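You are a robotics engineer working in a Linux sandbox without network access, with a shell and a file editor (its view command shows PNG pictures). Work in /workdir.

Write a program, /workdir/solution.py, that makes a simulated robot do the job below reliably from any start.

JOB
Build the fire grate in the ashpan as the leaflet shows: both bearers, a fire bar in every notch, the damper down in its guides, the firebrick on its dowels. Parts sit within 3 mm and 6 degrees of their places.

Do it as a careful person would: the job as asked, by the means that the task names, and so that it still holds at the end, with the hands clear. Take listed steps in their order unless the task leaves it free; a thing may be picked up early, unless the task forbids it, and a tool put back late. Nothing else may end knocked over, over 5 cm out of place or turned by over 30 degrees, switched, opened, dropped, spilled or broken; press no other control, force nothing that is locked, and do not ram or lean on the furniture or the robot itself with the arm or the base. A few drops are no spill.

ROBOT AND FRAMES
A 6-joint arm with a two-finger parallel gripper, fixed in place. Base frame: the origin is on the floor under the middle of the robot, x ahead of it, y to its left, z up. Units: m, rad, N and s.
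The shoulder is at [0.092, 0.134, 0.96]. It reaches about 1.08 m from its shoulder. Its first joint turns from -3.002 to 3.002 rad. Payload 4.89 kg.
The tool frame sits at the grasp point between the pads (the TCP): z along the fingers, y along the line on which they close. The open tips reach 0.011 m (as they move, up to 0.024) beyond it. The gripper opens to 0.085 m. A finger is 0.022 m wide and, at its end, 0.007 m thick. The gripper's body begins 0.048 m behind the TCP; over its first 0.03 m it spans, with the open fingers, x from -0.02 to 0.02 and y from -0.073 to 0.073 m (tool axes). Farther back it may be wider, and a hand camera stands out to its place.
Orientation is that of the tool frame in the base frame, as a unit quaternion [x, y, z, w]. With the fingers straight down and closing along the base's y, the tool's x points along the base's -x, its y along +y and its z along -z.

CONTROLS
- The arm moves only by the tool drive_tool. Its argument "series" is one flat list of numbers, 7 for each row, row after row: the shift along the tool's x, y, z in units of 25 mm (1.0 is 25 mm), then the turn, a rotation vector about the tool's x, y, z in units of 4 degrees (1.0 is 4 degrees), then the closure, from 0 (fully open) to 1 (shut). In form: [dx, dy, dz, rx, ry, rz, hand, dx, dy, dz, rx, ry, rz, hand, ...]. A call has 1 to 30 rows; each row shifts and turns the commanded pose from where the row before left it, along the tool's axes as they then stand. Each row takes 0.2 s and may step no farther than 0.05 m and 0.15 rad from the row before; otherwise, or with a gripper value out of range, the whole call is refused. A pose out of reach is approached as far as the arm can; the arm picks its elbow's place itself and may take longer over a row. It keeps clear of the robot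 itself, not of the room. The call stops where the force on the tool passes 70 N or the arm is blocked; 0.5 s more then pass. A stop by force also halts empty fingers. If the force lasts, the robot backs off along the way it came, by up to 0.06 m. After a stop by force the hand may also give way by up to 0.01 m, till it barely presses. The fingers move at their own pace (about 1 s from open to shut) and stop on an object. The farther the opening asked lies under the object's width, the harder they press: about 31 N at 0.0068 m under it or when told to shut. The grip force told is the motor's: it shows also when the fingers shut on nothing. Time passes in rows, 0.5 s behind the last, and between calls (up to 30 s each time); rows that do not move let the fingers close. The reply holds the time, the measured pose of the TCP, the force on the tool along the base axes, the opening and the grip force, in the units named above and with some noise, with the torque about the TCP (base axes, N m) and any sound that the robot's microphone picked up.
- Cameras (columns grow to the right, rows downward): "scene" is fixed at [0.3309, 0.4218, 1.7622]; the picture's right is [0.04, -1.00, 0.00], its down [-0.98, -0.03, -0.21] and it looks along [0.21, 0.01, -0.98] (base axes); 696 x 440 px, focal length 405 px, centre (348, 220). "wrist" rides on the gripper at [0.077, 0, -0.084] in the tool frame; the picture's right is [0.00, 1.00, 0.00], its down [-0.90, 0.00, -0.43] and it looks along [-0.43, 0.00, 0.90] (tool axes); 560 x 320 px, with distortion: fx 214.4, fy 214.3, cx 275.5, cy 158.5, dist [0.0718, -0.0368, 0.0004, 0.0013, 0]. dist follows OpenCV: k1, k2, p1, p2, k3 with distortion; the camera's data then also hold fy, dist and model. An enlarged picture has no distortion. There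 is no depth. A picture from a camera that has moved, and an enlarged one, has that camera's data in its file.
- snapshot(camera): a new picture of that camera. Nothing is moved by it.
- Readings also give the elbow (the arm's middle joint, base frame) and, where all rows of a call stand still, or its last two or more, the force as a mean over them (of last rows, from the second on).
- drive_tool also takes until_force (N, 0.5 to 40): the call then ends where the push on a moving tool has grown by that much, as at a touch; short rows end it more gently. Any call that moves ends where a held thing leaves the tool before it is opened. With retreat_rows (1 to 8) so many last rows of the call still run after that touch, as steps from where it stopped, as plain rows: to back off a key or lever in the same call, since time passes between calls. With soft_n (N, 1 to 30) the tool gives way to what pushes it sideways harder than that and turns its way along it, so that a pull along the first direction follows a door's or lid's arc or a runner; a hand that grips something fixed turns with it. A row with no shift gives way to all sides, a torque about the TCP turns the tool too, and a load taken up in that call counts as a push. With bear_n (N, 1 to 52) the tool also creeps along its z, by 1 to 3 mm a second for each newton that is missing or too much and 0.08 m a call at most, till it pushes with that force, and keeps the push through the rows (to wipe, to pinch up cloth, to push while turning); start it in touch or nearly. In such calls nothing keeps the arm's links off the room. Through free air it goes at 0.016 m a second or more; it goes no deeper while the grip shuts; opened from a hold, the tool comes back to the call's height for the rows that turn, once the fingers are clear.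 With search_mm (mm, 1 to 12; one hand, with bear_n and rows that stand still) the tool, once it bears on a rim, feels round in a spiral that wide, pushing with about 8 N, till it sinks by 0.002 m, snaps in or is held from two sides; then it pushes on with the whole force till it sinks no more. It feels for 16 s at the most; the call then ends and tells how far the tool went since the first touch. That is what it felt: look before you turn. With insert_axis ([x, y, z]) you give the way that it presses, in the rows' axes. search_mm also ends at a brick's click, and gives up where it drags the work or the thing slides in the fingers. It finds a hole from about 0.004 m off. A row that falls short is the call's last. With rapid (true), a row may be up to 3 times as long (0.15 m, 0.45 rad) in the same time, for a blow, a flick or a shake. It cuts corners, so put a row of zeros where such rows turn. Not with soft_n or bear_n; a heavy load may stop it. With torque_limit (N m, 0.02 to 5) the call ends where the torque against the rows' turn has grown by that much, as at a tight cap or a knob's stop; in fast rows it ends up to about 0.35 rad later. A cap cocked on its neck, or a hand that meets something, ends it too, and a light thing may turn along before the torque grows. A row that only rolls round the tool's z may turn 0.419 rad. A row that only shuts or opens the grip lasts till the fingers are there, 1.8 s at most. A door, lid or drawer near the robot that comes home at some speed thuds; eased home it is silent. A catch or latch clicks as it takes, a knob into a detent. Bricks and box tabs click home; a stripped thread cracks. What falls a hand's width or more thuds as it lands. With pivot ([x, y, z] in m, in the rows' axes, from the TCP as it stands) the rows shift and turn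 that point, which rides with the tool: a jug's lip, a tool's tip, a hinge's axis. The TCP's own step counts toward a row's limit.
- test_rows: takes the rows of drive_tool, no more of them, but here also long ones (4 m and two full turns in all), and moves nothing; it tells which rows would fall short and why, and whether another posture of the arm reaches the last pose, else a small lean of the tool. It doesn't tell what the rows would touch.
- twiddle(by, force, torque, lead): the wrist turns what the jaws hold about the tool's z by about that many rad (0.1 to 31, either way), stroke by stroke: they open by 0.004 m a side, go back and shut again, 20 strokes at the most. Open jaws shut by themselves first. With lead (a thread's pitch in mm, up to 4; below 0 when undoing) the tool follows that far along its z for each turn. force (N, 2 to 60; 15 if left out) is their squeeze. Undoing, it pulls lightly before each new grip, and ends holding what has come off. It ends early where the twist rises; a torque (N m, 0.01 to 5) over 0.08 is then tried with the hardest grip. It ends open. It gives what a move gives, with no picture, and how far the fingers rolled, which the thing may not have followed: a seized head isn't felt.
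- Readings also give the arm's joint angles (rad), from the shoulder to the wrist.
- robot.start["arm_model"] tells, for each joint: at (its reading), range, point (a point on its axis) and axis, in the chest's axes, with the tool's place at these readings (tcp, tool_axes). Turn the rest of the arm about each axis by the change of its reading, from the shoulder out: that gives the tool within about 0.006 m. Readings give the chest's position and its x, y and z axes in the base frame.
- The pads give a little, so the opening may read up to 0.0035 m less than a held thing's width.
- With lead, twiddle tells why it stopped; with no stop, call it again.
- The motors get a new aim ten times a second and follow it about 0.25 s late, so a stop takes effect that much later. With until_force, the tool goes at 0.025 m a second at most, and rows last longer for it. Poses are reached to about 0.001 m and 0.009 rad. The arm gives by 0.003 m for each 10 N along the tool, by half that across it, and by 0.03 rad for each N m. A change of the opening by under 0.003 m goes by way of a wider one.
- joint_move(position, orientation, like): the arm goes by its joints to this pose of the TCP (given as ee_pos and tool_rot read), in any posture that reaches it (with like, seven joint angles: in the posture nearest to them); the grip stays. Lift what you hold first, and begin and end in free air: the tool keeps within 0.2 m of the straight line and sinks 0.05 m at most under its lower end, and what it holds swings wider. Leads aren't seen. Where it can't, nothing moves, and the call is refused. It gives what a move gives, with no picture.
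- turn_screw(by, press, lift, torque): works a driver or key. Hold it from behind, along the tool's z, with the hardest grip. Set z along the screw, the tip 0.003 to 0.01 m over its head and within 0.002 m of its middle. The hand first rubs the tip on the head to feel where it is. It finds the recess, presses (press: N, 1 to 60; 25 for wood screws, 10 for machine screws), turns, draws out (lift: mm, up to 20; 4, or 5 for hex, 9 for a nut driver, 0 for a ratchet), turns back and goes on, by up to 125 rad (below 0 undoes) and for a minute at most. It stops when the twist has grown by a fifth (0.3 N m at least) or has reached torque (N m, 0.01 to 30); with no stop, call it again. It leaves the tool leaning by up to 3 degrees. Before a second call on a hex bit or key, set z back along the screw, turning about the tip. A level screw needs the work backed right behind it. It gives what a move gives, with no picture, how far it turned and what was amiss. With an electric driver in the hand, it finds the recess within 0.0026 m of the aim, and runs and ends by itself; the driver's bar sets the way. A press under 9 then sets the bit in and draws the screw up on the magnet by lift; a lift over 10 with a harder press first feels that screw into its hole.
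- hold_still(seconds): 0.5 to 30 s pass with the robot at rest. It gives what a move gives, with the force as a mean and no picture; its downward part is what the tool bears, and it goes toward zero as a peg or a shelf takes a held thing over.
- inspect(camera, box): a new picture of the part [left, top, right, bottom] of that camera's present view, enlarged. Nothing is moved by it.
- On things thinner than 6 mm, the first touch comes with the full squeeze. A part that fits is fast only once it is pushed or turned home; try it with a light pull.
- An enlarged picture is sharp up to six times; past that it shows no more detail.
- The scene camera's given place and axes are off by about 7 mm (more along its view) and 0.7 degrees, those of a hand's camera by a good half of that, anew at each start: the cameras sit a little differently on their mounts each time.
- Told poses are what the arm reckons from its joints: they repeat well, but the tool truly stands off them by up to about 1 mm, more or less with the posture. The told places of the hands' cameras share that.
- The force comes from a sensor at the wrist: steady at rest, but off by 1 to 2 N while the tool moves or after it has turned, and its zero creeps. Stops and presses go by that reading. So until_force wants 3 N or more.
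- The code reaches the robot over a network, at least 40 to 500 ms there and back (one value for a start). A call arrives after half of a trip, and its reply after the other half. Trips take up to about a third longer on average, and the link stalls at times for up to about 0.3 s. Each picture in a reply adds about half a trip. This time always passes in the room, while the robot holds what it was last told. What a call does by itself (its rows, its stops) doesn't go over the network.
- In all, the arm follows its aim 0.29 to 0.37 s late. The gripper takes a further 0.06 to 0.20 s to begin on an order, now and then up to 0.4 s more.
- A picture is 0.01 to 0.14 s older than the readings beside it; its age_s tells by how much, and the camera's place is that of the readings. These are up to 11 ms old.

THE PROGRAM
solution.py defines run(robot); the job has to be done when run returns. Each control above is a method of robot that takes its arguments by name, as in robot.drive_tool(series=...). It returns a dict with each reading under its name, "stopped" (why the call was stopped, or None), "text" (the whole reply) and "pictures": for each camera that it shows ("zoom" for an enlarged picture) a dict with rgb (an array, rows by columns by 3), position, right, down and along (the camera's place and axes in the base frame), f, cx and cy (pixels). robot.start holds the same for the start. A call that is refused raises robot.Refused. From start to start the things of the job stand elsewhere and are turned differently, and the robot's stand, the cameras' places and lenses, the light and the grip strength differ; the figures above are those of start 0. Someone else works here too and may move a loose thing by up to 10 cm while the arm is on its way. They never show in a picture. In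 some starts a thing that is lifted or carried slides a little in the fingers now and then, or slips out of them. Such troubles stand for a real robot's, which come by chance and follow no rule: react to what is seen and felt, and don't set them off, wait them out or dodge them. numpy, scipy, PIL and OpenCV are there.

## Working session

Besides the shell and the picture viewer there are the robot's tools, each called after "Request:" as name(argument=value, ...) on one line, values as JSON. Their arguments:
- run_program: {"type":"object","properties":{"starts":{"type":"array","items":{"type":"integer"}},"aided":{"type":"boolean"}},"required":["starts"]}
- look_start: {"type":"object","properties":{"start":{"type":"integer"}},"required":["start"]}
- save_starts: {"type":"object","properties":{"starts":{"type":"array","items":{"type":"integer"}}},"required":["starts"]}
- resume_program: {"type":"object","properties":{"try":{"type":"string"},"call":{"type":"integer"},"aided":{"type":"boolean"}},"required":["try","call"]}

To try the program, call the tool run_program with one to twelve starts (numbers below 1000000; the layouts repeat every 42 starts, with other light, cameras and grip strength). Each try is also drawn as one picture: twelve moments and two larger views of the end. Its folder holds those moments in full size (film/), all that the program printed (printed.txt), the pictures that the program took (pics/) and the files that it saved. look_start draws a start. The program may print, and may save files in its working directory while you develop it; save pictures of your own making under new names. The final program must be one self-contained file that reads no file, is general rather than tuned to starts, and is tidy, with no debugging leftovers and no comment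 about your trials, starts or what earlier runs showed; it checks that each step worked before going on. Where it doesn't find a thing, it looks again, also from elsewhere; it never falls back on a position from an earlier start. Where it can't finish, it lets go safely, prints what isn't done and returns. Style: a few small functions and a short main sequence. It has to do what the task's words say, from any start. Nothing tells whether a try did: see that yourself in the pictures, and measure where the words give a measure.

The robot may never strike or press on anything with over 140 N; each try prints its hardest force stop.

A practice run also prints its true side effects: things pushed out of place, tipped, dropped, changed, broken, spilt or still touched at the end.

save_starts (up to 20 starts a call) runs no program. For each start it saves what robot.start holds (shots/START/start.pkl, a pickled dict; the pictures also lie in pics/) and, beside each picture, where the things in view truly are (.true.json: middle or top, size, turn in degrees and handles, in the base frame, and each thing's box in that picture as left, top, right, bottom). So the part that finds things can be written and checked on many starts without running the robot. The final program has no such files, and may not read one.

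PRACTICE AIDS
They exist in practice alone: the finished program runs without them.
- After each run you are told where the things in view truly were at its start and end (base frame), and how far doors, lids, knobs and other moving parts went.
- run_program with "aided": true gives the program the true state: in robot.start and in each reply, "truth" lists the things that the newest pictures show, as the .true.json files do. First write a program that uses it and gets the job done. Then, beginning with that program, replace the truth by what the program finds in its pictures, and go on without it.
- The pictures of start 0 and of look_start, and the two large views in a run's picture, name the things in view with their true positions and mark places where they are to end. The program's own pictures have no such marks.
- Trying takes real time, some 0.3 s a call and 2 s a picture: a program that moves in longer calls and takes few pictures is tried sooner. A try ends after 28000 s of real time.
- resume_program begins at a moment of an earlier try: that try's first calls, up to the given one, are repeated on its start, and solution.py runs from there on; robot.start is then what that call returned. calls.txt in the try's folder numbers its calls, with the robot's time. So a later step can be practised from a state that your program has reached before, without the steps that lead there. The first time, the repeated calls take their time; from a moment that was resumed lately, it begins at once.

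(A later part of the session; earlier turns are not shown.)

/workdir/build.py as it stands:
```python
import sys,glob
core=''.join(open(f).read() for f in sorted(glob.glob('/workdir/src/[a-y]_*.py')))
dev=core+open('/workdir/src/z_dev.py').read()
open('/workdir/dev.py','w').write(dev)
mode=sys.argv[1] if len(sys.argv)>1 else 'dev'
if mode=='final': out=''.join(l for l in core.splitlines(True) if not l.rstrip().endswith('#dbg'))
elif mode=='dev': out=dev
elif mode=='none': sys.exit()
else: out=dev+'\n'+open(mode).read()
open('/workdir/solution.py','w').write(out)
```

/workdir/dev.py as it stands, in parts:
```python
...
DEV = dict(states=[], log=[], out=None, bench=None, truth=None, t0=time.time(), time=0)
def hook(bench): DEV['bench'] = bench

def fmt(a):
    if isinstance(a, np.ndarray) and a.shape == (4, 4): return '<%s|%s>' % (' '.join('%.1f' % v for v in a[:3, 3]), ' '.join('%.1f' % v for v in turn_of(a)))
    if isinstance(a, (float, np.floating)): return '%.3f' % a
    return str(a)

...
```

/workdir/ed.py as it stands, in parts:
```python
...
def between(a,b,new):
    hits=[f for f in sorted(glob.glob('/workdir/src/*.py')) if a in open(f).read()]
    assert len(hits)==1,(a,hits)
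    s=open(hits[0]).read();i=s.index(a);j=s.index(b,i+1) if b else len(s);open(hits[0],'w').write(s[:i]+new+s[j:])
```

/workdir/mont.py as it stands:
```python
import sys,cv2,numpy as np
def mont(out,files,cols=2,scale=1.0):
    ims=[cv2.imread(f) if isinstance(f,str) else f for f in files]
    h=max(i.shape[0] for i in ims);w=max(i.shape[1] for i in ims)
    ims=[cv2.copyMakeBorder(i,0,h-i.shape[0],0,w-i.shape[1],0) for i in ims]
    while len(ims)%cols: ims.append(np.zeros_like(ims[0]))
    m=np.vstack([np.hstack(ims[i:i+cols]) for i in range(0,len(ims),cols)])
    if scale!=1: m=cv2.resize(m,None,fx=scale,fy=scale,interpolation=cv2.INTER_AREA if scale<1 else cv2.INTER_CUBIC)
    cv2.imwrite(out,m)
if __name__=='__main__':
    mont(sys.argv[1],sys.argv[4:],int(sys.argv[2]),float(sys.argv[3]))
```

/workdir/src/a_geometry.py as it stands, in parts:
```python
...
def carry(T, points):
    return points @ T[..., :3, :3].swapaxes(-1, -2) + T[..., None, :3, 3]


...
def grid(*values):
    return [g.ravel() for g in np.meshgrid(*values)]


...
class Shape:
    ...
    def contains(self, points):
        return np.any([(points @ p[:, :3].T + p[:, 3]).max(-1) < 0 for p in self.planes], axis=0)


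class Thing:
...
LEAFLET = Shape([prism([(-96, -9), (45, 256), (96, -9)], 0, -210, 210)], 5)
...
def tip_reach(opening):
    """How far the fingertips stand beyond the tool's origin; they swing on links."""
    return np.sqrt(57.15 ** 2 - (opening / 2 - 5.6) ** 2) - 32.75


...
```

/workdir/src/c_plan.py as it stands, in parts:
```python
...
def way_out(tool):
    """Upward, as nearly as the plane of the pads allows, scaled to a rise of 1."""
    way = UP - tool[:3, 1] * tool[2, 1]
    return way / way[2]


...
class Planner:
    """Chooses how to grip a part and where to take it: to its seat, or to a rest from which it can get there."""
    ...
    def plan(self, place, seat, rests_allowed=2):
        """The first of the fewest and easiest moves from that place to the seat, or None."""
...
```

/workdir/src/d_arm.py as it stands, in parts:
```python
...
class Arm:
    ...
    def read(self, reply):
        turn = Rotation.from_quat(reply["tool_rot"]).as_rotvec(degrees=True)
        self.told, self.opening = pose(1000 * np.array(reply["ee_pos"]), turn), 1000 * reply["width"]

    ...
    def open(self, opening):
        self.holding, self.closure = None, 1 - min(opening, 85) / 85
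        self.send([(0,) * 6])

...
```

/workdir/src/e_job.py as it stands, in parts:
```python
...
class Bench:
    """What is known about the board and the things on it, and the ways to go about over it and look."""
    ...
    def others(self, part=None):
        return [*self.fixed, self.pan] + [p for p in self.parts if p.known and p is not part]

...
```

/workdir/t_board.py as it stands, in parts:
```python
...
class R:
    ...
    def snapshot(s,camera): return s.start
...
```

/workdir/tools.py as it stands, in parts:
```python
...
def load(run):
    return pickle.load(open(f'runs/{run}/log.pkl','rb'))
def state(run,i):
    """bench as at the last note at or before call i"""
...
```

```bash
cd /workdir && cat src/e_job.py src/z_dev.py x_go.py x_lift.py mkresume.py
```

```text
# ---------------------------------------------------------------- the bench

SURE = 0.5


class Bench:
    """What is known about the board and the things on it, and the ways to go about over it and look."""

    def __init__(self, robot):
        self.robot, self.parts, self.pan = robot, kit(), Thing(PAN, at(0, 35))
        self.seats, self.brick = leaflet_steps(self.pan), self.parts[-1]
        eye, along = (1000 * np.array(robot.start["pictures"]["scene"][key]) for key in ("position", "along"))
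        self.board = Thing(place=pose(eye + along * (BOARD_HEIGHT - eye[2]) / along[2]))
        self.mounts = {"scene": Thing(), "wrist": Thing()}
        self.arm, self.reach = Arm(robot, self.board), Reach(self.board)
        self.fixed, self.surveyed, self.move, self.doubts, self.misses = [BOARD, STANDS], False, None, [], []

    def obstacles(self):
        """The known things and, while the hand is empty, the other parts where they were last thought to be."""
        return [*self.fixed, self.pan] + [p for p in self.parts if p.known or not self.arm.holding]

    def others(self, part=None):
        return [*self.fixed, self.pan] + [p for p in self.parts if p.known and p is not part]

    def seated(self):
        return [part for part in self.parts if any(seat.holds(part) for seat in self.seats)]

    def empty_seats(self):
        return [seat for seat in self.seats if not any(map(seat.holds, self.parts))]

    def first_time(self, doubt):
        """Notes a doubt about a part or a seat; tells whether it is new."""
        self.doubts.append(doubt)
        return self.doubts.count(doubt) % 2 == 1

    def missed(self, part):
        """How often the hand has failed to move the part from where it lies."""
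        return sum(int(apart(place, part.pose)[0] < 4) for place in self.misses)

    def load(self, tool):
        """What the hand holds, as it would lie with the tool at that pose."""
        return [Thing(self.move.part.shape, tool @ self.move.held)] if self.arm.holding else []

    def picture(self, camera, points):
        """An enlarged view that takes in these points."""
        whole = View(self.robot.start["pictures"][camera], self.board, self.mounts[camera])
        hand = []
        if camera == "wrist":
            whole.told = self.arm.told @ CAMERA
            hand = [Thing(fingers(max(round(self.arm.opening), 1)), self.arm.tool), *self.load(self.arm.tool)]
        pixels, size = whole.project(at(), points)[0], np.array(whole.size[::-1])
        half = size / 2 * np.clip(((np.ptp(pixels, axis=0) + 16) / size).max(), 1 / 6, 1)
        middle = np.clip((pixels.min(0) + pixels.max(0)) / 2, half, size - half)
        reply = self.robot.inspect(camera=camera, box=[round(x) for x in (*(middle - half), *(middle + half))])
        return View(reply["pictures"]["zoom"], self.board, self.mounts[camera], hand)

    def travel(self, goal):
        """Goes to the goal, or to above it, at a height at which the hand and its load pass over everything."""
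        ends = np.array([self.arm.tool, goal])
        lean = unit(np.cross(-UP, ends[:, :3, 2])) * lean_of(ends)[:, None]
        bearing = self.reach.bearing(ends[:, :3, 3])
        roll = (turn_of(pose(turn=-lean) @ ends @ DOWNWARD)[:, 2] - bearing + 190) % 360 - 190
        distance, angle = apart(*ends)
        count = int(max(distance / 32, angle / 7, abs(np.diff(bearing + roll)[0]) / 7)) + 2
        path = (pose(np.linspace(*ends[:, :3, 3], count), np.linspace(*lean, count))
                @ turned(z=np.linspace(*(bearing + roll), count)) @ DOWNWARD)
        ground = Ground(self.obstacles(), 12, lowest=BRICK.size[2] - 15)
        points = np.vstack([hand_points(min(round(self.arm.opening), 75)),
                            *(carry(load.pose, load.shape.points[::5]) for load in self.load(at()))])
        heights = path[:, 2, 3] + np.maximum(ground.overlap(self.reach.eased(path, 45, 60), points) + 22, 0)
        path[:, 2, 3] = np.minimum(np.maximum.accumulate(heights), np.maximum.accumulate(heights[::-1])[::-1])
        self.arm.move(*self.reach.eased(path, 45))

    def park(self, angle=40):
        """Swings the hand aside by that angle, away from the scene camera and out of its sight of the board."""
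        eye = carry(inv(self.board.pose), 1000 * np.array(self.robot.start["pictures"]["scene"]["position"]))[0]
        ahead = self.reach.bearing(np.zeros(3))
        heading = ahead + (angle if (self.reach.bearing(eye) - ahead + 25) % 360 > 180 else -angle)
        self.travel(pose(self.reach.shoulder) @ turned(z=heading) @ at(470, 0, 60) @ DOWNWARD)

    def look(self, points, stations):
        """Views of the points through the hand's camera; a station is its heading, slant and distance."""
        middle, ground, views = (points.min(0) + points.max(0)) / 2, Ground(self.obstacles(), 15), []
        outward = unit(np.cross(middle - self.reach.shoulder, UP))
        leans = pose(middle, np.arange(0, 50, 3)[:, None] * outward) @ turned(z=self.reach.bearing(middle))
        for heading, slant, distance in sorted(stations, reverse=bool(self.arm.tool[:3, 0] @ outward > 0)):
            eyes = leans @ turned(z=heading) @ turned(y=-slant) @ DOWNWARD @ turned(z=90) @ at(z=-distance)
            tools = eyes @ inv(CAMERA)
            able = np.isfinite(self.reach.cost(tools, ground)) & (ground.overlap(tools, hand_points(75)) < -10)
            if able.any():
                self.arm.closure = 1.0 if self.arm.holding else 0.0
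                self.travel(tools[able.argmax()])
                views.append(self.picture("wrist", points))
        return views

    def see_pan(self, views, guess):
        """The pan's pose, if the views show it at about that guess."""
        pan, seated, shift = Thing(PAN, guess), self.seated(), guess @ inv(self.pan.pose)
        hiding = [Thing(p.shape, shift @ p.pose) if p in seated else p for p in self.parts if p.known]
        shares = fit(views, [pan], hiding, {pan: ((0.5, 0.5, 0), (0, 0, 0.2))})
        note("pan", len(views), min(shares), pan.pose)  #dbg
        return pan.pose if min(shares) > SURE else None

    def confirm(self, views, part, doubt=(2, 0.2), judge=min):
        """Measures a part in these views; it stays known only if it is where it was thought to be."""
        expected = part.pose
        shares = fit(views, [part], self.others(part), {part: doubt})
        part.known = judge(shares) > SURE and apart(part.pose, expected)[0] < 4
        note("confirm", part.name, len(views), judge(shares), part.pose, np.array(shares), part=part)  #dbg
        return part.known


def find_board(bench):
    """Finds the board roughly in the scene camera: greener than the table, the dark pan on its far half."""
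    view = View(bench.robot.snapshot(camera="scene")["pictures"]["scene"], bench.board, bench.mounts["scene"])
    x, y, yaw = grid(np.arange(-500, 501, 20), np.arange(-500, 501, 20), np.arange(0, 180, 4))
    found, contrast = find_sheet(view, (-10, 10, 0), BOARD.shape.corners[4:], at(x, y) @ turned(z=yaw))
    note("board", contrast, bench.board.pose @ found)  #dbg
    if contrast < 0.4:
        raise Setback("the board is not to be seen")
    both = found @ turned(z=[0, 180])
    floor = np.column_stack(grid([-60, 0, 60], [40, 60, 80], [20]))
    bench.board.pose = bench.board.pose @ both[view.sample(view.project(both, floor)[0]).mean((1, 2)).argmin()]
    return view


def find_leaflet(view):
    """The leaflet, which stands behind the board and is bluer than the table."""
    x, y, yaw = grid(np.arange(-400, 400, 15), np.arange(200, 500, 15), np.arange(-40, 41, 4))
    found, _ = find_sheet(view, (-2, 0, 4), LEAFLET.corners[[0, 1, 4, 3]], at(x, y) @ turned(z=yaw))
    note("leaflet", _, found)  #dbg
    return Thing(LEAFLET, found)


def spot_pan(view, place, radius, turn):
    """Where the view shows the pan, within that distance and turn of a place."""
    evidence = Evidence(view, [], place)
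    x, y, z, yaw = grid(*[np.arange(-radius, radius + 1, 4)] * 2, [-10, 0, 10], np.arange(-turn, turn + 1, 3))
    poses = best_of(lambda p: evidence.rate(PAN, p, 4, 300), place @ at(x, y, z) @ turned(z=yaw), 30)
    return climb(lambda p: evidence.rate(PAN, p, 2, 600), poses, 3, (0, 0, 1.5))[0]


def grounded(place):
    return at(z=-place[2, 3]) @ place


def survey(bench):
    """Finds the board, the pan and the leaflet, and measures how the two cameras sit on their mounts."""
    for mount in bench.mounts.values():
        mount.pose = at()
    bench.fixed = [BOARD, STANDS, find_leaflet(find_board(bench))]
    pan, scene = bench.pan, bench.picture("scene", box(-330, 320, -140, 140, 0, 30))
    pan.pose, eye = grounded(spot_pan(scene, at(0, 35), 120, 30)), scene.eye
    for view in bench.look(carry(pan.pose, box(-150, 170, -100, 100, 0, 30)), [(0, 25, 300)]):
        bench.board.pose = bench.board.pose @ spot_pan(view, pan.pose, 44, 0) @ inv(pan.pose)
    scene.mount.pose = inv(scene.told) @ bench.board.pose @ eye
    stations = [(-80, 25, 250), (0, 50, 300), (0, 25, 190), (0, 25, 340), (80, 25, 250)]
    views = [scene, *bench.look(carry(pan.pose, box(-110, 125, -65, 65, 0, 35)), stations)]
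    free = {bench.board: (10, (0.02, 0.02, 2)), pan: ((3, 3, 0), (0, 0, 1)),
            bench.mounts["wrist"]: (4, 0.5), scene.mount: (15, 1)}
    things = [thing for thing in bench.others() if thing.shape is not LEAFLET]
    share = min(fit(views, things, [], free, (8, 6, 4, 3, 2, 1.5, 1, 0.7, 0.5, 0.5)))
    note("survey", share, bench.board.pose, pan.pose, bench.mounts["wrist"].pose, scene.mount.pose)  #dbg
    bench.surveyed = share > 0.65 and len(views) > 3
    if not bench.surveyed:
        raise Setback("the pictures of the board do not agree")


def grate_views(bench):
    """Views of the grate from three sides. The pan is loose, so it is measured anew, and sought if it is gone."""
    guess = bench.pan.pose
    for heading in (0, 70, -70):
        views = bench.look(carry(guess, box(-100, 115, -60, 60, 0, 70)), [(-70, 25, 220), (0, 40, 240), (70, 25, 220)])
        seen = bench.see_pan(views, guess)
        if seen is not None:
            for thing in (*bench.seated(), bench.pan):
                thing.pose = seen @ inv(bench.pan.pose) @ thing.pose
            return views
        for view in bench.look(surroundings(bench.pan.pose[:3, 3], 200), [(heading, 25, 330)]):
            guess = grounded(spot_pan(view, bench.pan.pose, 120, 30))
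    raise Stuck("the ashpan is not to be found")


# ---------------------------------------------------------------- finding parts

def surroundings(spot, radius):
    return box(-radius, radius, -radius, radius, 0, 40) + (*spot[:2], 0)


def scan(bench, part, tile, radius):
    """The scene camera's best guess at a part within a square of the table, and how good it is."""
    others, shape = bench.others(part), part.shape
    view = bench.picture("scene", surroundings(tile, radius + shape.size.max() / 2))
    guesses = resting_poses(shape, Ground(others), tile, radius, 6 * radius ** 2)
    place, rating = search(shape, [Evidence(view, others, pose(tile))], guesses)
    guess = Thing(shape, place)
    note("tile", place, rating)  #dbg
    return rating * min(fit([view], [guess], others, {guess: (1, 0.5)}, (1, 0.5))), place[:3, 3]


def likely_spots(bench, part):
    """Where to look for a part: where it last was, where the scene camera suggests, then all over the table."""
    if part.pose[:3, 3].any():
        yield part.pose[:3, 3], 110
    bench.park()
    tiles = np.column_stack(grid(np.arange(-400, 401, 200), [-170, 30, 230], [0]))
    ratings, spots = zip(*(scan(bench, part, tile, 105) for tile in tiles))
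    order = np.argsort(ratings)[::-1]
    note("ranking", np.array(ratings)[order])  #dbg
    yield from [(spots[k], 40) for k in order[:3]] + [(tiles[k], 110) for k in order]


def find_near(bench, part, spot, radius, judge):
    """Looks for a part about a spot, however it lies; if it is there, checks on the parts beside it too."""
    others, stations = bench.others(part), [(heading, 25, 260 + radius / 2) for heading in (0, -70, 70)]
    views = bench.look(surroundings(spot, radius + 30), stations)
    if not views:
        return False
    guesses = np.concatenate([resting_poses(part.shape, Ground(others), spot, radius, 25 * radius ** 2),
                              poses_near(part.shape, part.pose)])
    place, rating = search(part.shape, [Evidence(view, others, pose(spot)) for view in views], guesses)
    note("search", part.name, spot, radius, rating, place)  #dbg
    if rating > 0.03 and examine(bench, part, place, judge if rating > 0.1 else min):
        for other in bench.parts:
            if other.known and other is not part and norm((other.pose[:3, 3] - spot)[:2]) < radius:
                bench.confirm(views, other, (0.2, 0.1), np.median)
    return part.known


def find(bench, part):
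    """Finds a part whose place isn't known; only in a second round will one do that is partly hidden."""
    for judge in (min, np.median):
        if any(find_near(bench, part, spot, radius, judge) for spot, radius in likely_spots(bench, part)):
            return
    raise Stuck(f"the {part.name} is not to be found")


def close_views(bench, shape, place):
    """Views of a shape at that place from close by, on three sides."""
    distance = 200 + np.ptp(carry(place, shape.corners)[:, 2]) / 2
    stations = [(70, 25, distance), (0, 40, distance + 30), (-70, 25, distance)]
    return bench.look(carry(place, shape.corners * (1 + 30 / shape.size)), stations)


def examine(bench, part, place, judge):
    """Measures a part that was found roughly at that place; tells whether it is really there."""
    views, others, last = close_views(bench, part.shape, place), bench.others(part), part.pose
    if not views:
        return False
    evidence = [Evidence(view, others, place) for view in views]
    part.pose, _ = search(part.shape, evidence, poses_near(part.shape, place))
    note("examine", part.name, len(views), _, part.pose, part=part)  #dbg
    if part.shape is BRICK:
        part.pose = max(part.pose @ turned(x=[0, 180]), key=lambda p: holes_seen(views, p))
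    if not bench.confirm(views, part, (3, 1), judge):
        part.pose = last
    return part.known


# ---------------------------------------------------------------- handling parts

def squared(held):
    """How a part sits in the hand once the pads have pressed it flat between them."""
    across = held[:3, abs(held[1, :3]).argmax()]
    held = pose(15 * UP, np.degrees(np.cross(across * np.sign(across[1]), (0, 1, 0)))) @ at(z=-15) @ held
    return at(y=-held[1, 3]) @ held


def pick(bench, move):
    """Takes the part up, after a last look that it still lies there."""
    arm, part, out = bench.arm, move.part, way_out(move.pick)
    expected, upright = part.pose, abs(part.pose[2, :3])
    bench.travel(pose(35 * out) @ move.pick)
    view = bench.picture("wrist", carry(part.pose, part.shape.corners))
    if not bench.confirm([view], part, (1 - 0.95 * upright, 0.02 + 0.3 * upright), np.median):
        part.pose = expected
        if bench.first_time(part):
            raise Setback(f"the {part.name} seems to have moved")
    tool, part.known = part.pose @ inv(expected) @ move.pick, False
    bench.misses.append(part.pose)
    arm.open(move.width + PLAY)
    if arm.feel(pose(25 * out) @ tool, tool, force=6) > 2.5:
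        raise Setback("something is in the fingers' way")
    arm.grip(move.least_width, move.width)
    bench.misses.pop()
    if move.least_width == move.width:
        move.held = squared(inv(arm.tool) @ part.pose)
    arm.withdraw(25)


def bring_over(bench, move):
    """Carries the part over its target; over a seat it looks that the pan is still there."""
    pan = bench.pan.pose
    bench.travel(move.target @ inv(move.held))
    if move.seat and bench.see_pan([bench.picture("wrist", carry(pan, PAN.corners))], pan) is None:
        grate_views(bench)
        move.target = bench.pan.pose @ inv(pan) @ move.target
        bench.travel(move.target @ inv(move.held))


def settle(bench, seat, goal, height):
    """Feels for the seat with a part that stopped high. One that has slid down in the fingers stops high
    though it is home, so at a second try a part that cannot sink further is left for the camera to judge."""
    caught = bench.arm.grope()
    offset = (bench.arm.tool - goal)[:3, 3]
    note("groped", caught, offset)  #dbg
    if norm(offset[:2]) > 3.5 or (not caught and offset[2] > height - 3 and bench.first_time(seat)):
        raise Setback(f"the {NAMES[seat.shape]} does not go down")


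def lower(bench, move):
    """Lowers the part by feel, and lets go of it once it is down."""
    arm, part, goal = bench.arm, move.part, move.target @ inv(move.held)
    stop = max(Ground(bench.others(part), 1).overlap(goal[None], hand_points(move.width))[0] + 0.7, -2)
    snag, force = (move.seat.snag, 7) if move.seat else (0, 3)
    height = stop + arm.feel(at(z=snag + HOVER) @ goal, at(z=stop) @ goal, force=force, stride=3.5)
    note("lowered", stop, height, (inv(goal) @ arm.tool))  #dbg
    if move.seat and height > max(snag, stop + 2):
        settle(bench, move.seat, goal, height)
    part.pose = move.target
    arm.open(move.width + PLAY - 3)
    arm.withdraw(25)


def fall_place(end, start):
    """About where a part was lost on its way: the hand goes on for a stretch before it feels the loss."""
    back = (start - end)[:3, 3]
    return pose(min(norm(back), 90) * unit(back)) @ end


def transfer(bench, move):
    """Makes a move and looks at the outcome."""
    note("PLAN", move.part.name, move.cost, move.width, lean_of(move.pick), lean_of(move.target @ inv(move.held)), move.held, move.target)  #dbg
    bench.move = move
    try:
        if not bench.arm.holding:
            pick(bench, move)
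        bring_over(bench, move)
        lower(bench, move)
    except Setback as setback:
        if isinstance(setback, Dropped):
            move.part.pose = fall_place(bench.arm.tool @ move.held, move.part.pose)
        bench.arm.withdraw(30)
        raise
    bench.confirm(grate_views(bench) if move.seat else close_views(bench, move.part.shape, move.target), move.part)


def put_back(bench):
    """Takes a part that is still in the hand back to where it was picked up."""
    if bench.arm.holding:
        bench.move.target, bench.move.seat = bench.move.part.pose, None
        transfer(bench, bench.move)


def slide(bench, stroke):
    """Slides a part that the hand cannot take to where it can."""
    note("SHOVE", stroke.part.pose, stroke.start, stroke.end, stroke.drags, stroke.cost)  #dbg
    arm, part = bench.arm, stroke.part
    arm.closure = 1.0
    bench.misses.append(part.pose)
    bench.travel(stroke.start)
    part.known = False
    if stroke.drags and arm.feel(at(z=-5) @ stroke.start, force=3) < 8:
        arm.drag(stroke.end)
    elif not stroke.drags and arm.feel(stroke.start) < 3:
        arm.feel(stroke.end, force=8)
    arm.withdraw(30)


def options(bench, seat, part):
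    """The moves and strokes that bring a part nearer to the seat, the best first; the brick gives way if need be."""
    brick, others = bench.brick, bench.others(part)
    planner = Planner(part, others, bench.reach)
    if move := planner.plan(part.pose, seat):
        yield move
    elif Planner(part, [thing for thing in others if thing is not brick], bench.reach).plan(part.pose, seat):
        yield from clear_away(brick, bench.others(brick), bench.reach)
    yield from clear_away(part, others, bench.reach)
    yield from planner.strokes()


def advance(bench, seat):
    """Takes one step toward filling the seat, but none that has failed before."""
    parts = [part for part in bench.parts if part.shape is seat.shape and part not in bench.seated()]
    for part in sorted(parts, key=bench.missed):
        for step in islice(options(bench, seat, part), bench.missed(part), None):
            return transfer(bench, step) if isinstance(step, Move) else slide(bench, step)
    raise Stuck(f"the {parts[0].name} lies where the hand cannot take it")


def check_grate(bench):
    """Looks the whole grate over; tells whether every part is in its seat."""
    views = grate_views(bench)
    for part in bench.parts:
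        bench.confirm(views, part, (0.5, 0.2), np.median)
    return not bench.empty_seats()


def build(bench):
    """Works toward the leaflet's first unfinished step, again and again, till the grate is seen to be whole."""
    for attempt in range(60):
        try:
            if not bench.surveyed:
                bench.park((40, -40, 60, -60)[attempt % 4])
                survey(bench)
            put_back(bench)
            while lost := [part for part in bench.parts if not part.known]:
                find(bench, lost[0])
            if bench.empty_seats():
                advance(bench, bench.empty_seats()[0])
            elif check_grate(bench):
                return
        except Setback as setback:
            print(f"Setback: {setback}.")
            note("SETBACK", str(setback))  #dbg
    raise Stuck("too many setbacks")


def run(robot):
    bench = Bench(robot)
    hook(bench)  #dbg
    for stage in (build, put_back, Bench.park):
        try:
            stage(bench)
        except (Stuck, Setback, robot.Refused) as trouble:
            print(f"Stopped: {trouble}.")
            note("STUCK", str(trouble))  #dbg
    missing = [NAMES[seat.shape] for seat in bench.empty_seats()]
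    print("Not in place: " + ", ".join(missing) if missing else "The fire grate is built.")


# ---- development harness
import copy, pickle, time, traceback
np.set_printoptions(precision=2, suppress=True, linewidth=200)
DEV = dict(states=[], log=[], out=None, bench=None, truth=None, t0=time.time(), time=0)

def hook(bench): DEV['bench'] = bench

def fmt(a):
    if isinstance(a, np.ndarray) and a.shape == (4, 4): return '<%s|%s>' % (' '.join('%.1f' % v for v in a[:3, 3]), ' '.join('%.1f' % v for v in turn_of(a)))
    if isinstance(a, (float, np.floating)): return '%.3f' % a
    return str(a)

def note(*a, part=None):
    s = '[%d/%d #%d] ' % (time.time() - DEV['t0'], DEV['time'], len(DEV['log']) - 1) + ' '.join(fmt(x) for x in a)
    if part is not None and DEV['truth']:
        B = inv(DEV['bench'].board.pose)
        c = [(carry(B, 1000 * np.array(t['centre']))[0] - part.pose[:3, 3], t) for t in DEV['truth'] if t['name'] == part.name]
        if c:
            d, t = min(c, key=lambda x: norm(x[0]))
            s += ' TRUE-est %s yaw %s tilt %s/%.0f' % (d.round(1), t['yaw'] + 45, t['tilt'], np.degrees(np.arccos(min(part.pose[2, 2], 1))))
    b = DEV['bench']
    if b: DEV['states'].append((len(DEV['log']) - 1, copy.deepcopy(a), (b.board.pose, b.mounts['wrist'].pose, b.mounts['scene'].pose, [(p.pose, p.known) for p in b.parts], b.fixed[2].pose if len(b.fixed) > 2 else None, b.pan.pose)))
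    if DEV['out']: print(s, file=DEV['out'], flush=True)
    else: print(s)

class Logged:
    def __init__(s, robot): s._r = robot; s.start = robot.start; s.Refused = robot.Refused; DEV['log'].append(('start', {}, robot.start))
    def __getattr__(s, name):
        def call(**k):
            r = getattr(s._r, name)(**k); DEV['log'].append((name, k, r)); DEV['truth'] = r.get('truth'); DEV['time'] = r.get('time', DEV['time'])
            if r.get('stopped') and 'as much as was asked' not in r['stopped']: note('STOP', r['stopped'])
            if 'out of reach' in r.get('text', ''): note('REACH', [l for l in r['text'].splitlines() if 'out of reach' in l][0][:200])
            return r
        return call

main_run = run

def run(robot):
    DEV['out'] = open('dbg.txt', 'w'); DEV['t0'] = time.time()
    try: (globals().get('test_run') or main_run)(Logged(robot))
    except Exception: print(traceback.format_exc()[-900:])
    finally:
        pickle.dump(DEV['log'], open('log.pkl', 'wb')); pickle.dump(DEV['states'], open('states.pkl', 'wb')); print('real', round(time.time() - DEV['t0']))
def test_run(robot):
    b = restored(robot); full = advance; first = b.seats.index(b.empty_seats()[0])
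    def adv(bench, seat):
        if bench.seats.index(seat) > first: raise Stuck('test done')
        full(bench, seat)
    globals()['advance'] = adv
    try: build(b)
    except Stuck as s: print(s)

# practice only: lets parts fall during the lift, with the hand going on for a stretch
def test_run(robot):
    seed = int(abs(robot.start['pictures']['scene']['position'][0]) * 1e4) + 1
    rng = np.random.default_rng(seed); todo = {int(rng.integers(2)), *map(int, rng.choice(np.arange(2, 9), 3, replace=False)), int(rng.integers(9, 11))}; print('drops', todo)
    plain = Arm.move
    def move(self, *tools, **k):
        b = DEV['bench']
        if self.holding and b.move.seat and b.seats.index(b.move.seat) in todo:
            todo.remove(b.seats.index(b.move.seat))
            way = unit((tools[-1] - self.tool)[:3, 3] * (1, 1, 0))
            rows = self.rows_to(pose(way * rng.uniform(0, 12)) @ at(*rng.normal(0, 2, 2), rng.uniform(0, 45)) @ self.tool @ pose(turn=rng.normal(0, 3, 3)), 35) + [(0,) * 6]
            self.send(rows)
            w, self.holding = self.holding, None
            self.closure = 1 - min(w + 8, 85) / 85
            self.send(self.rows_to(at(z=10) @ self.tool, 5) + [(0,) * 6] * 2)
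            plain(self, *tools[:5]); self.aim = self.told
            raise Dropped('T')
        plain(self, *tools, **k)
    Arm.move = move
    main_run(robot)
import sys,pickle,subprocess,base64
run,call,test=sys.argv[1],int(sys.argv[2]),sys.argv[3]
S=[s for s in pickle.load(open(f'runs/{run}/states.pkl','rb')) if s[0]<=call][-1][2]
L=pickle.load(open(f'runs/{run}/log.pkl','rb'))
import numpy as np
pics={c:{k:(np.zeros_like(v) if k=='rgb' else v) for k,v in p.items()} for c,p in L[0][2]['pictures'].items()}
import zlib
blob=base64.b64encode(zlib.compress(pickle.dumps((S,pics)))).decode()
open('o/resume.py','w').write(f'''
import base64, zlib
def restored(robot):
    S, pics = pickle.loads(zlib.decompress(base64.b64decode("{blob}")))
    robot.start = dict(robot.hold_still(seconds=0.5), pictures=pics); DEV['log'][0] = ('start', {{}}, robot.start)
    b = Bench(robot); hook(b)
    b.board.pose, b.mounts['wrist'].pose, b.mounts['scene'].pose, parts, leaf, b.pan.pose = S
    for p, (T, k) in zip(b.parts, parts): p.pose, p.known = T, k
    b.fixed = b.fixed[:2] + [Thing(LEAFLET, leaf)]; b.surveyed = True
    return b
def truth_of(b, name, spot):
    r = b.robot.snapshot(camera='wrist')
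    c = [(carry(inv(b.board.pose), 1000 * np.array(t['centre']))[0], t) for t in r['truth'] if t['name'] == name]
    p, t = min(c, key=lambda x: norm(x[0] - spot))
    return p.round(1), t['yaw'] + 45, t['tilt']
'''+open(test).read())
subprocess.run(['python3','build.py','o/resume.py'])
```

```bash
cd /workdir && cat tools.py t_plan.py ed.py stats.py; nproc; grep -n "PLAN\|SHOVE\|SETBACK" runs/031_start1060/dbg.txt | cut -c1-220 | head -20
```

```text
from dev import *
import dev
from mont import mont
class R:
    def __init__(s,d): s.start=d
def P(txt):
    a,b=txt.strip('<>').split('|');return pose([float(x) for x in a.split()],[float(x) for x in b.split()])
def told(L,i):
    while 'ee_pos' not in L[i][2]: i-=1
    r=L[i][2];return pose(1000*np.array(r['ee_pos']),Rotation.from_quat(r['tool_rot']).as_rotvec(degrees=True)),1000*r['width']
def view_of(L,i,b):
    n,k,r=L[i];cam=k['camera'];pic=r['pictures'].get('zoom') or r['pictures'][cam]
    T,w=told(L,i);hand=[Thing(fingers(max(round(w),1)),inv(b.board.pose)@T)] if cam=='wrist' else []
    v=View(pic,b.board,b.mounts[cam],hand);v.rgb=pic['rgb'];v.tool=inv(b.board.pose)@T;return v
def draw(v,things,others=(),s=2,col=(0,0,255)):
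    im=cv2.resize(np.ascontiguousarray(v.rgb[...,::-1]),None,fx=s,fy=s,interpolation=cv2.INTER_CUBIC)
    d=v.depth([*things,*others])
    for t in things:
        for p in v.edges(t,d)[1]: cv2.circle(im,tuple(int(x) for x in ((p+.5)*s-.5)*16),12,col,-1,cv2.LINE_AA,4)
    return im
def load(run):
    return pickle.load(open(f'runs/{run}/log.pkl','rb'))
def state(run,i):
    """bench as at the last note at or before call i"""
    L=load(run);S=[s for s in pickle.load(open(f'runs/{run}/states.pkl','rb')) if s[0]<=i][-1]
    b=Bench(R(L[0][2]));hook(b)
    b.board.pose,b.mounts['wrist'].pose,b.mounts['scene'].pose,parts,leaf=S[2][:5]
    if len(S[2])>5: b.pan.pose=S[2][5]
    for p,(T,k) in zip(b.parts,parts): p.pose,p.known=T,k
    if leaf is not None: b.fixed=b.fixed[:2]+[Thing(LEAFLET,leaf)]
    return L,b,S[1]
from dev import *
import json,dev,sys
class R:
    def __init__(s,d): s.start=d
def bench_of(s):
    d=pickle.load(open(f'shots/{s}/start.pkl','rb'));t=json.load(open(f'shots/{s}/pics/000_scene.true.json'))['things']
    dm=[x for x in t if x['name']=='damper plate'][0];T=pose(1000*np.array(dm['centre']),(0,0,-45))@at(-300,-65,-32)
    b=Bench(R(d));b.board.pose=T
    b.fixed.append(Thing(LEAFLET,at(0,310)))
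    br=[x for x in t if x['name']=='firebrick']
    if br:
        br=br[0]
        p=inv(T)@pose(1000*np.array(br['centre']),(0,0,br['yaw']))
        if br['tilt']>45: p=p@turned(y=90)
        b.parts[-1].pose=p;b.parts[-1].known=True
    return b
if __name__=='__main__':
  for s in map(int,sys.argv[1:]):
    b=bench_of(s);print('START',s)
    for part,seat in zip(b.parts,b.seats):
        if not part.known: continue
        t0=time.time()
        m=Planner(part,b.others(part),b.reach).plan(part.pose,seat)
        if m is None: print(part.name,'NONE',fmt(part.pose),time.time()-t0)
        else: print(part.name,fmt(part.pose),'cost %.1f w %d lean %.1f/%.1f'%(m.cost,m.width,lean_of(m.pick),lean_of(m.target@inv(m.held))),fmt(m.held),fmt(m.target),'%.1fs'%(time.time()-t0))
        part.pose=seat.poses[0]
import glob
def sub(old,new):
    hits=[f for f in sorted(glob.glob('/workdir/src/*.py')) if old in open(f).read()]
    assert len(hits)==1 and open(hits[0]).read().count(old)==1,(old,hits)
    s=open(hits[0]).read();open(hits[0],'w').write(s.replace(old,new))
def between(a,b,new):
    hits=[f for f in sorted(glob.glob('/workdir/src/*.py')) if a in open(f).read()]
    assert len(hits)==1,(a,hits)
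    s=open(hits[0]).read();i=s.index(a);j=s.index(b,i+1) if b else len(s);open(hits[0],'w').write(s[:i]+new+s[j:])
import sys,glob,re
for d in sorted(glob.glob(f'runs/{sys.argv[1]}_start*')):
    res={}
    for l in open(d+'/dbg.txt'):
        m=re.search(r'\] (confirm [a-z ]+ \d|pan \d|survey|board|leaflet) (-?[\d.]+)',l)
        if m: res.setdefault(m[1].replace('confirm ','').replace('grate ','').replace('fire ','').replace(' plate',''),[]).append(float(m[2]))
    print(d[5:],'; '.join('%s %.2f'%(k,min(v)) for k,v in res.items()))
    for l in open(d+'/dbg.txt'):
        if re.search('groped|STOP|REACH|STUCK|SETBACK',l): print('     ',l.strip()[:200])
2
23:[368/137 #43] PLAN grate bearer 3.184 6 0.000 0.000 <0.0 0.0 12.3|-127.3 127.3 0.0> <-50.0 35.2 31.2|0.0 0.0 -0.0>
29:[411/181 #60] PLAN grate bearer 3.262 6 0.000 0.000 <0.0 0.0 12.3|-127.3 127.3 0.0> <50.0 35.2 31.2|0.0 0.0 0.0>
31:[432/203 #70] SETBACK T
35:[1523/237 #82] PLAN grate bearer 72.695 33 21.296 0.087 <3.2 0.0 25.0|69.3 69.2 -69.2> <20.0 -85.0 3.0|69.3 -69.3 69.3>
37:[1556/287 #90] SETBACK the fingers did not close on the part
42:[1637/321 #102] SHOVE <196.3 19.8 10.1|-0.8 -60.3 -1.4> <194.3 -56.2 36.5|-125.6 128.9 0.0> <196.7 33.8 36.5|-125.6 128.9 0.0>
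46:[1786/381 #118] SHOVE <196.7 25.4 9.7|-0.2 -63.1 -0.2> <196.4 -50.6 36.5|-127.0 127.5 0.0> <196.8 39.4 36.5|-127.0 127.5 0.0>
50:[2619/442 #134] PLAN grate bearer 101.331 33 20.925 0.015 <19.5 0.0 24.5|69.3 69.3 -69.3> <-60.0 -85.0 3.0|-100.8 -41.8 -100.8>
52:[2662/492 #142] SETBACK the fingers did not close on the part
57:[2729/528 #154] PLAN grate bearer 49.882 6 56.800 30.245 <-30.1 -0.0 52.2|-110.3 -110.3 29.8> <50.0 35.2 31.2|-0.0 -0.0 -180.0>
63:[2796/579 #171] PLAN fire bar 3.835 7 0.000 0.000 <0.0 0.0 12.4|-0.0 -180.0 -0.0> <-0.1 35.2 41.6|0.0 0.0 -0.0>
69:[2842/613 #188] PLAN fire bar 6.330 7 0.000 0.000 <0.0 0.0 27.4|-0.0 -180.0 -0.0> <-0.0 48.0 41.6|0.0 0.0 -0.0>
71:[2867/636 #198] SETBACK T
78:[2928/671 #210] PLAN fire bar 7.266 7 1.466 2.468 <0.0 0.0 30.6|180.0 -0.0 -3.9> <-0.0 48.0 41.6|0.0 0.0 180.0>
84:[2980/712 #227] PLAN fire bar 6.327 7 0.024 0.021 <0.0 0.0 27.4|0.0 -180.0 -0.0> <-0.1 22.2 41.6|0.0 0.0 -0.0>
90:[3029/747 #244] PLAN fire bar 6.595 7 0.005 0.004 <-0.0 0.0 29.4|-0.0 -180.0 -0.0> <-0.1 61.2 41.6|0.0 0.0 -0.0>
92:[3057/771 #254] SETBACK T
98:[3113/801 #266] PLAN fire bar 6.454 7 1.303 0.102 <0.0 0.0 27.5|-180.0 0.0 -0.2> <-0.1 61.2 41.6|0.0 0.0 180.0>
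104:[3160/839 #283] PLAN fire bar 6.896 7 1.000 0.000 <0.0 0.0 27.4|-0.0 -180.0 -0.0> <0.0 9.2 41.6|0.0 0.0 -0.0>
110:[3205/874 #300] PLAN fire bar 6.605 7 0.013 0.004 <-0.0 0.0 29.4|0.0 -180.0 0.0> <-0.1 74.2 41.6|0.0 0.0 0.0>
```

```bash
cd /workdir && python3 build.py dev && cat > t.py <<'E'
from tools import *
import cProfile,pstats
L,b,_=state('031_start1060',81)
S=[s for s in pickle.load(open('runs/031_start1060/states.pkl','rb')) if s[0]==82][-1]
L,b,_=state('031_start1060',82)
p=b.parts[1];print(fmt(p.pose),p.known)
pl=Planner(p,b.others(p),b.reach)
pr=cProfile.Profile();pr.enable()
m=pl.plan(p.pose,b.seats[1],1)
pr.disable();print(m and m.cost)
pstats.Stats(pr).sort_stats('cumtime').print_stats(18)
E
python3 t.py | cut -c1-150
```

```text
<203.0 19.7 8.5|-0.8 -68.0 -1.0> True
None
         285072 function calls (285058 primitive calls) in 29.847 seconds

   Ordered by: cumulative time
   List reduced from 202 to 18 due to restriction <18>

   ncalls  tottime  percall  cumtime  percall filename:lineno(function)
     15/1    0.001    0.000   29.847   29.847 /workdir/dev.py:681(plan)
       15    0.001    0.000   29.644    1.976 /workdir/dev.py:658(grips)
       30    0.113    0.004   29.643    0.988 /workdir/dev.py:595(__init__)
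       30    0.854    0.028   20.689    0.690 /workdir/dev.py:573(pad_contact)
       90    0.579    0.006   18.243    0.203 /workdir/dev.py:580(<genexpr>)
       69    5.270    0.076   17.492    0.254 /workdir/dev.py:125(contains)
    11018   13.047    0.001   13.047    0.001 {method 'reduce' of 'numpy.ufunc' objects}
     1135    0.014    0.000   12.310    0.011 {method 'max' of 'numpy.ndarray' objects}
      368    0.714    0.002    6.856    0.019 /workdir/dev.py:513(overlap)
     2568    4.625    0.002    4.627    0.002 /workdir/dev.py:60(carry)
      766    2.688    0.004    3.560    0.005 /workdir/dev.py:509(under)
      856    0.003    0.000    2.459    0.003 /workdir/dev.py:515(<genexpr>)
       30    0.028    0.001    1.580    0.053 /workdir/dev.py:552(eased)
     3496    0.003    0.000    0.665    0.000 {method 'sum' of 'numpy.ndarray' objects}
     5590    0.556    0.000    0.556    0.000 {method 'astype' of 'numpy.ndarray' objects}
```

```bash
cd /workdir && python3 - <<'E'
from ed import *
between('def pad_contact(', 'def way_out(', '''@lru_cache(None)
def flanks(shape, axis):
    """Maps of the shape's two outermost faces across an axis, in cells of half a mm."""
    cells = np.stack(np.meshgrid(*[np.arange(-150, 150, 0.5) + 0.25] * 2, indexing="ij"), -1)
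    return [shape.contains(np.insert(cells, axis, side * (shape.size[axis] / 2 - 0.2), axis=-1)) for side in (-1, 1)]


def pad_contact(shape, axis, held):
    """The area on which the pads hold the shape at these poses in the hand, and that area's middle on it."""
    x, z = grid(np.arange(-10.5, 11), tip_reach(shape.size[axis]) - np.arange(0.5, 37))
    pad = carry(inv(held), np.column_stack([x, 0 * x, z]))
    i, j = np.moveaxis(np.clip(2 * np.delete(pad, axis, -1) + 300, 0, 599).astype(int), -1, 0)
    left, right = (flank[i, j] for flank in flanks(shape, axis))
    both = (left & right)[..., None]
    return np.sqrt(both.sum((1, 2)) * (left | right).sum(1)), (pad * both).sum(1) / np.maximum(both.sum(1), 1)


''')
E
python3 build.py dev; python3 t.py | cut -c1-150 | head -14
grep -n "PLAN\|SHOVE\|SETBACK" runs/031_start1023/dbg.txt | cut -c1-200 | head -16
```

```text
<203.0 19.7 8.5|-0.8 -68.0 -1.0> True
None
         279621 function calls (279607 primitive calls) in 11.468 seconds

   Ordered by: cumulative time
   List reduced from 203 to 18 due to restriction <18>

   ncalls  tottime  percall  cumtime  percall filename:lineno(function)
     15/1    0.001    0.000   11.468   11.468 /workdir/dev.py:685(plan)
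       15    0.001    0.000   11.277    0.752 /workdir/dev.py:662(grips)
       30    0.092    0.003   11.276    0.376 /workdir/dev.py:599(__init__)
      368    0.598    0.002    6.055    0.016 /workdir/dev.py:513(overlap)
     2568    4.260    0.002    4.262    0.002 /workdir/dev.py:60(carry)
       30    0.439    0.015    3.317    0.111 /workdir/dev.py:580(pad_contact)
23:[375/135 #43] PLAN grate bearer 3.231 6 0.000 0.000 <0.0 0.0 12.3|-127.3 127.3 0.0> <-49.8 35.1 31.2|0.0 0.0 0.0>
25:[394/163 #53] SETBACK T
30:[467/194 #65] PLAN grate bearer 4.012 6 0.008 0.007 <-0.0 0.0 20.3|127.3 -127.3 -0.0> <-49.8 35.1 31.2|0.0 0.0 0.0>
36:[523/240 #82] SHOVE <195.8 15.0 10.6|-0.4 118.7 0.5> <193.6 87.5 38.0|-120.5 119.4 5.9> <195.9 1.0 38.3|-127.9 126.7 0.0>
41:[894/293 #98] PLAN grate bearer 44.850 33 60.000 29.909 <-6.8 -0.0 27.3|-29.5 -110.5 -110.5> <20.0 -85.0 59.0|-90.0 -0.0 -0.0>
45:[959/362 #115] PLAN grate bearer 12.503 6 37.500 52.486 <-1.9 -0.0 16.2|95.9 -95.9 -47.3> <50.1 35.1 31.2|0.0 0.0 0.0>
51:[1006/400 #132] PLAN fire bar 3.782 7 0.000 0.000 <0.0 0.0 12.4|-0.0 -180.0 -0.0> <0.4 35.1 41.6|0.0 0.0 0.0>
57:[1042/432 #149] PLAN fire bar 6.560 7 0.000 0.000 <0.0 0.0 29.4|-0.0 -180.0 -0.0> <0.2 48.1 41.6|0.0 0.0 0.0>
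63:[1083/466 #166] PLAN fire bar 6.557 7 0.000 0.000 <0.0 0.0 29.4|-0.0 -180.0 -0.0> <0.3 22.1 41.6|0.0 0.0 0.1>
65:[1102/488 #176] SETBACK T
70:[1255/519 #188] PLAN fire bar 57.764 7 54.121 59.545 <4.4 -0.0 42.8|-47.3 -0.0 173.7> <-60.0 -85.0 76.0|-69.3 -69.3 -69.3>
72:[1278/559 #193] SETBACK something is in the fingers' way
78:[1437/590 #205] PLAN fire bar 60.630 7 54.226 59.456 <10.0 0.0 46.1|-47.4 -0.0 173.6> <-60.0 -85.0 76.0|-69.3 -69.3 -69.3>
80:[1461/632 #210] SETBACK something is in the fingers' way
86:[1587/664 #222] PLAN fire bar 60.642 7 54.311 59.607 <10.0 0.0 46.0|-47.2 -0.0 173.7> <-60.0 -85.0 76.0|-69.3 -69.3 -69.3>
88:[1611/705 #227] SETBACK something is in the fingers' way
```

```bash
cd /workdir && cat > mkresume.py <<'E'
import sys,pickle,subprocess,base64,zlib
import numpy as np
test=sys.argv[-1];pairs=list(zip(sys.argv[1:-1:2],map(int,sys.argv[2:-1:2])));data=[]
for run,call in pairs:
    S=[s for s in pickle.load(open(f'runs/{run}/states.pkl','rb')) if s[0]<=call][-1][2]
    L=pickle.load(open(f'runs/{run}/log.pkl','rb'))
    pics={c:{k:(np.zeros_like(v) if k=='rgb' else v) for k,v in p.items()} for c,p in L[0][2]['pictures'].items()}
    i=call
    while 'ee_pos' not in L[i][2]: i-=1
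    data.append((np.array(L[i][2]['ee_pos']),S,pics))
blob=base64.b64encode(zlib.compress(pickle.dumps(data))).decode()
open('o/resume.py','w').write(f'''
import base64, zlib
def restored(robot):
    r = robot.hold_still(seconds=0.5)
    _, S, pics = min(pickle.loads(zlib.decompress(base64.b64decode("{blob}"))), key=lambda d: norm(d[0] - r['ee_pos']))
    robot.start = dict(r, pictures=pics); DEV['log'][0] = ('start', {{}}, robot.start)
    b = Bench(robot); hook(b)
    b.board.pose, b.mounts['wrist'].pose, b.mounts['scene'].pose, parts, leaf, b.pan.pose = S
    for p, (T, k) in zip(b.parts, parts): p.pose, p.known = T, k
    b.fixed = b.fixed[:2] + [Thing(LEAFLET, leaf)]; b.surveyed = True
    return b
def truth_of(b, name, spot):
    r = b.robot.snapshot(camera='wrist')
    c = [(carry(inv(b.board.pose), 1000 * np.array(t['centre']))[0], t) for t in r['truth'] if t['name'] == name]
    p, t = min(c, key=lambda x: norm(x[0] - spot))
    return p.round(1), t['yaw'] + 45, t['tilt']
'''+open(test).read())
subprocess.run(['python3','build.py','o/resume.py'])
E
python3 mkresume.py 031_start1023 188 031_start1010 301 031_start1057 471 031_start1060 102 x_go.py; for r in 1023:188 1010:301 1057:471 1060:102; do sed -n "$((${r#*:}-1)),$((${r#*:}+1))p" runs/031_start${r%:*}/calls.txt | cut -c1-100; done
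```

```text
187 519.4 s drive_tool
188 519.5 s inspect
189 551.3 s drive_tool
300 974.3 s drive_tool
301 974.6 s inspect
302 1007.8 s drive_tool
470 1338.4 s drive_tool
471 1338.5 s inspect
472 1354.9 s drive_tool
101 321.0 s drive_tool
102 321.2 s inspect
103 339.4 s drive_tool
```

Request:
resume_program(try="031_start1023", call=188, aided=true)

```text
start 1023: the program ran to its end; ended at 688 s after 62 calls; force stops 0; side effects: none; picture: runs/033_start1023/film.png
truly, at the start (base frame, m): grate bearer middle [0.894, 0.315, 0.765], turned -45.0 degrees; grate bearer middle [0.93, 0.279, 0.765], turned -45.0 degrees; fire bar middle [0.495, 0.516, 0.763], turned -45.0 degrees; fire bar middle [0.523, 0.544, 0.763], turned -45.0 degrees; fire bar middle [0.552, 0.573, 0.763], turned -45.0 degrees; fire bar middle [0.58, 0.601, 0.763], turned -45.0 degrees; fire bar middle [0.608, 0.629, 0.763], turned -45.0 degrees; fire bar middle [0.636, 0.658, 0.763], turned -45.0 degrees; fire bar middle [0.665, 0.686, 0.763], turned -45.0 degrees; damper plate middle [1.011, 0.262, 0.781], turned -45.0 degrees; firebrick middle [0.921, 0.218, 0.775], turned 134.0 degrees
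truly, at the end (base frame, m): grate bearer middle [0.813, 0.417, 0.78], turned -45.0 degrees; grate bearer middle [0.743, 0.487, 0.78], turned -45.0 degrees; fire bar middle [0.495, 0.516, 0.763], turned -45.0 degrees; fire bar middle [0.523, 0.544, 0.763], turned -45.0 degrees; fire bar middle [0.552, 0.573, 0.763], turned -45.0 degrees; fire bar middle [0.787, 0.461, 0.791], turned -45.0 degrees; fire bar middle [0.778, 0.451, 0.791], turned -45.0 degrees; fire bar middle [0.768, 0.443, 0.791], turned 135.0 degrees; fire bar middle [0.665, 0.686, 0.763], turned -45.0 degrees; damper plate middle [1.011, 0.262, 0.781], turned -45.0 degrees; firebrick middle [0.921, 0.218, 0.775], turned 134.0 degrees; ashpan middle [0.783, 0.447, 0.767], turned -45.0 degrees; fire grate board middle [0.753, 0.428, 0.752], turned -45.0 degrees; leaflet middle [0.922, 0.669, 0.873], turned -50.0 degrees
test done
real 189
```

Request:
resume_program(try="031_start1010", call=301, aided=true)

```text
start 1010: the program ran to its end; ended at 1265 s after 90 calls; force stops 0; side effects: none; picture: runs/034_start1010/film.png
truly, at the start (base frame, m): grate bearer middle [0.753, 0.244, 0.765], turned -45.0 degrees; grate bearer middle [0.788, 0.209, 0.765], turned -45.0 degrees; fire bar middle [0.354, 0.445, 0.763], turned -45.0 degrees; fire bar middle [0.382, 0.474, 0.763], turned -45.0 degrees; fire bar middle [0.41, 0.502, 0.763], turned -45.0 degrees; fire bar middle [0.438, 0.53, 0.763], turned -45.0 degrees; fire bar middle [0.467, 0.559, 0.763], turned -45.0 degrees; fire bar middle [0.495, 0.587, 0.763], turned -45.0 degrees; fire bar middle [0.523, 0.615, 0.763], turned -45.0 degrees; damper plate middle [0.87, 0.191, 0.781], turned -45.0 degrees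; firebrick middle [0.561, 0.214, 0.775], turned -19.0 degrees; fire grate board middle [0.612, 0.357, 0.752], turned -45.0 degrees; ashpan middle [0.642, 0.376, 0.767], turned -45.0 degrees
truly, at the end (base frame, m): grate bearer middle [0.672, 0.346, 0.78], turned -45.0 degrees; grate bearer middle [0.601, 0.417, 0.78], turned -45.0 degrees; fire bar middle [0.354, 0.445, 0.763], turned -45.0 degrees; fire bar middle [0.382, 0.474, 0.763], turned -45.0 degrees; fire bar middle [0.655, 0.4, 0.791], turned 135.0 degrees; fire bar middle [0.637, 0.381, 0.791], turned -45.0 degrees; fire bar middle [0.627, 0.373, 0.791], turned 135.0 degrees; fire bar middle [0.647, 0.39, 0.791], turned -45.0 degrees; fire bar middle [0.523, 0.615, 0.763], turned -45.0 degrees; damper plate middle [0.87, 0.191, 0.781], turned -45.0 degrees; firebrick middle [0.561, 0.214, 0.775], turned -19.0 degrees; ashpan middle [0.642, 0.376, 0.767], turned -45.0 degrees; fire grate board middle [0.612, 0.357, 0.752], turned -45.0 degrees; leaflet middle [0.884, 0.57, 0.873], turned -43.0 degrees
test done
real 357
```

Request:
resume_program(try="031_start1057", call=471, aided=true)

```text
start 1057: the program ran to its end; ended at 1490 s after 50 calls; force stops 0; side effects: none; picture: runs/035_start1057/film.png
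truly, at the start (base frame, m): grate bearer middle [0.859, 0.209, 0.765], turned -45.0 degrees; grate bearer middle [0.894, 0.173, 0.765], turned -45.0 degrees; fire bar middle [0.46, 0.41, 0.763], turned -45.0 degrees; fire bar middle [0.488, 0.438, 0.763], turned -45.0 degrees; fire bar middle [0.516, 0.467, 0.763], turned -45.0 degrees; fire bar middle [0.544, 0.495, 0.763], turned -45.0 degrees; fire bar middle [0.573, 0.523, 0.763], turned -45.0 degrees; fire bar middle [0.601, 0.552, 0.763], turned -45.0 degrees; fire bar middle [0.629, 0.58, 0.763], turned -45.0 degrees; damper plate middle [0.976, 0.156, 0.781], turned -45.0 degrees; firebrick middle [1.022, 0.085, 0.766], turned 139.0 degrees
truly, at the end (base frame, m): grate bearer middle [0.778, 0.311, 0.78], turned 135.0 degrees; grate bearer middle [0.707, 0.382, 0.78], turned -45.0 degrees; fire bar middle [0.77, 0.374, 0.791], turned -45.0 degrees; fire bar middle [0.724, 0.328, 0.791], turned -45.0 degrees; fire bar middle [0.761, 0.365, 0.791], turned -45.0 degrees; fire bar middle [0.752, 0.356, 0.791], turned -45.0 degrees; fire bar middle [0.743, 0.346, 0.791], turned -45.0 degrees; fire bar middle [0.733, 0.338, 0.791], turned -45.0 degrees; fire bar middle [0.715, 0.319, 0.791], turned 135.0 degrees; damper plate middle [0.976, 0.156, 0.781], turned -45.0 degrees; firebrick middle [1.022, 0.085, 0.766], turned 139.0 degrees; ashpan middle [0.748, 0.341, 0.767], turned -45.0 degrees; fire grate board middle [0.718, 0.322, 0.752], turned -45.0 degrees; leaflet middle [0.906, 0.611, 0.873], turned -30.0 degrees
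test done
real 177
```

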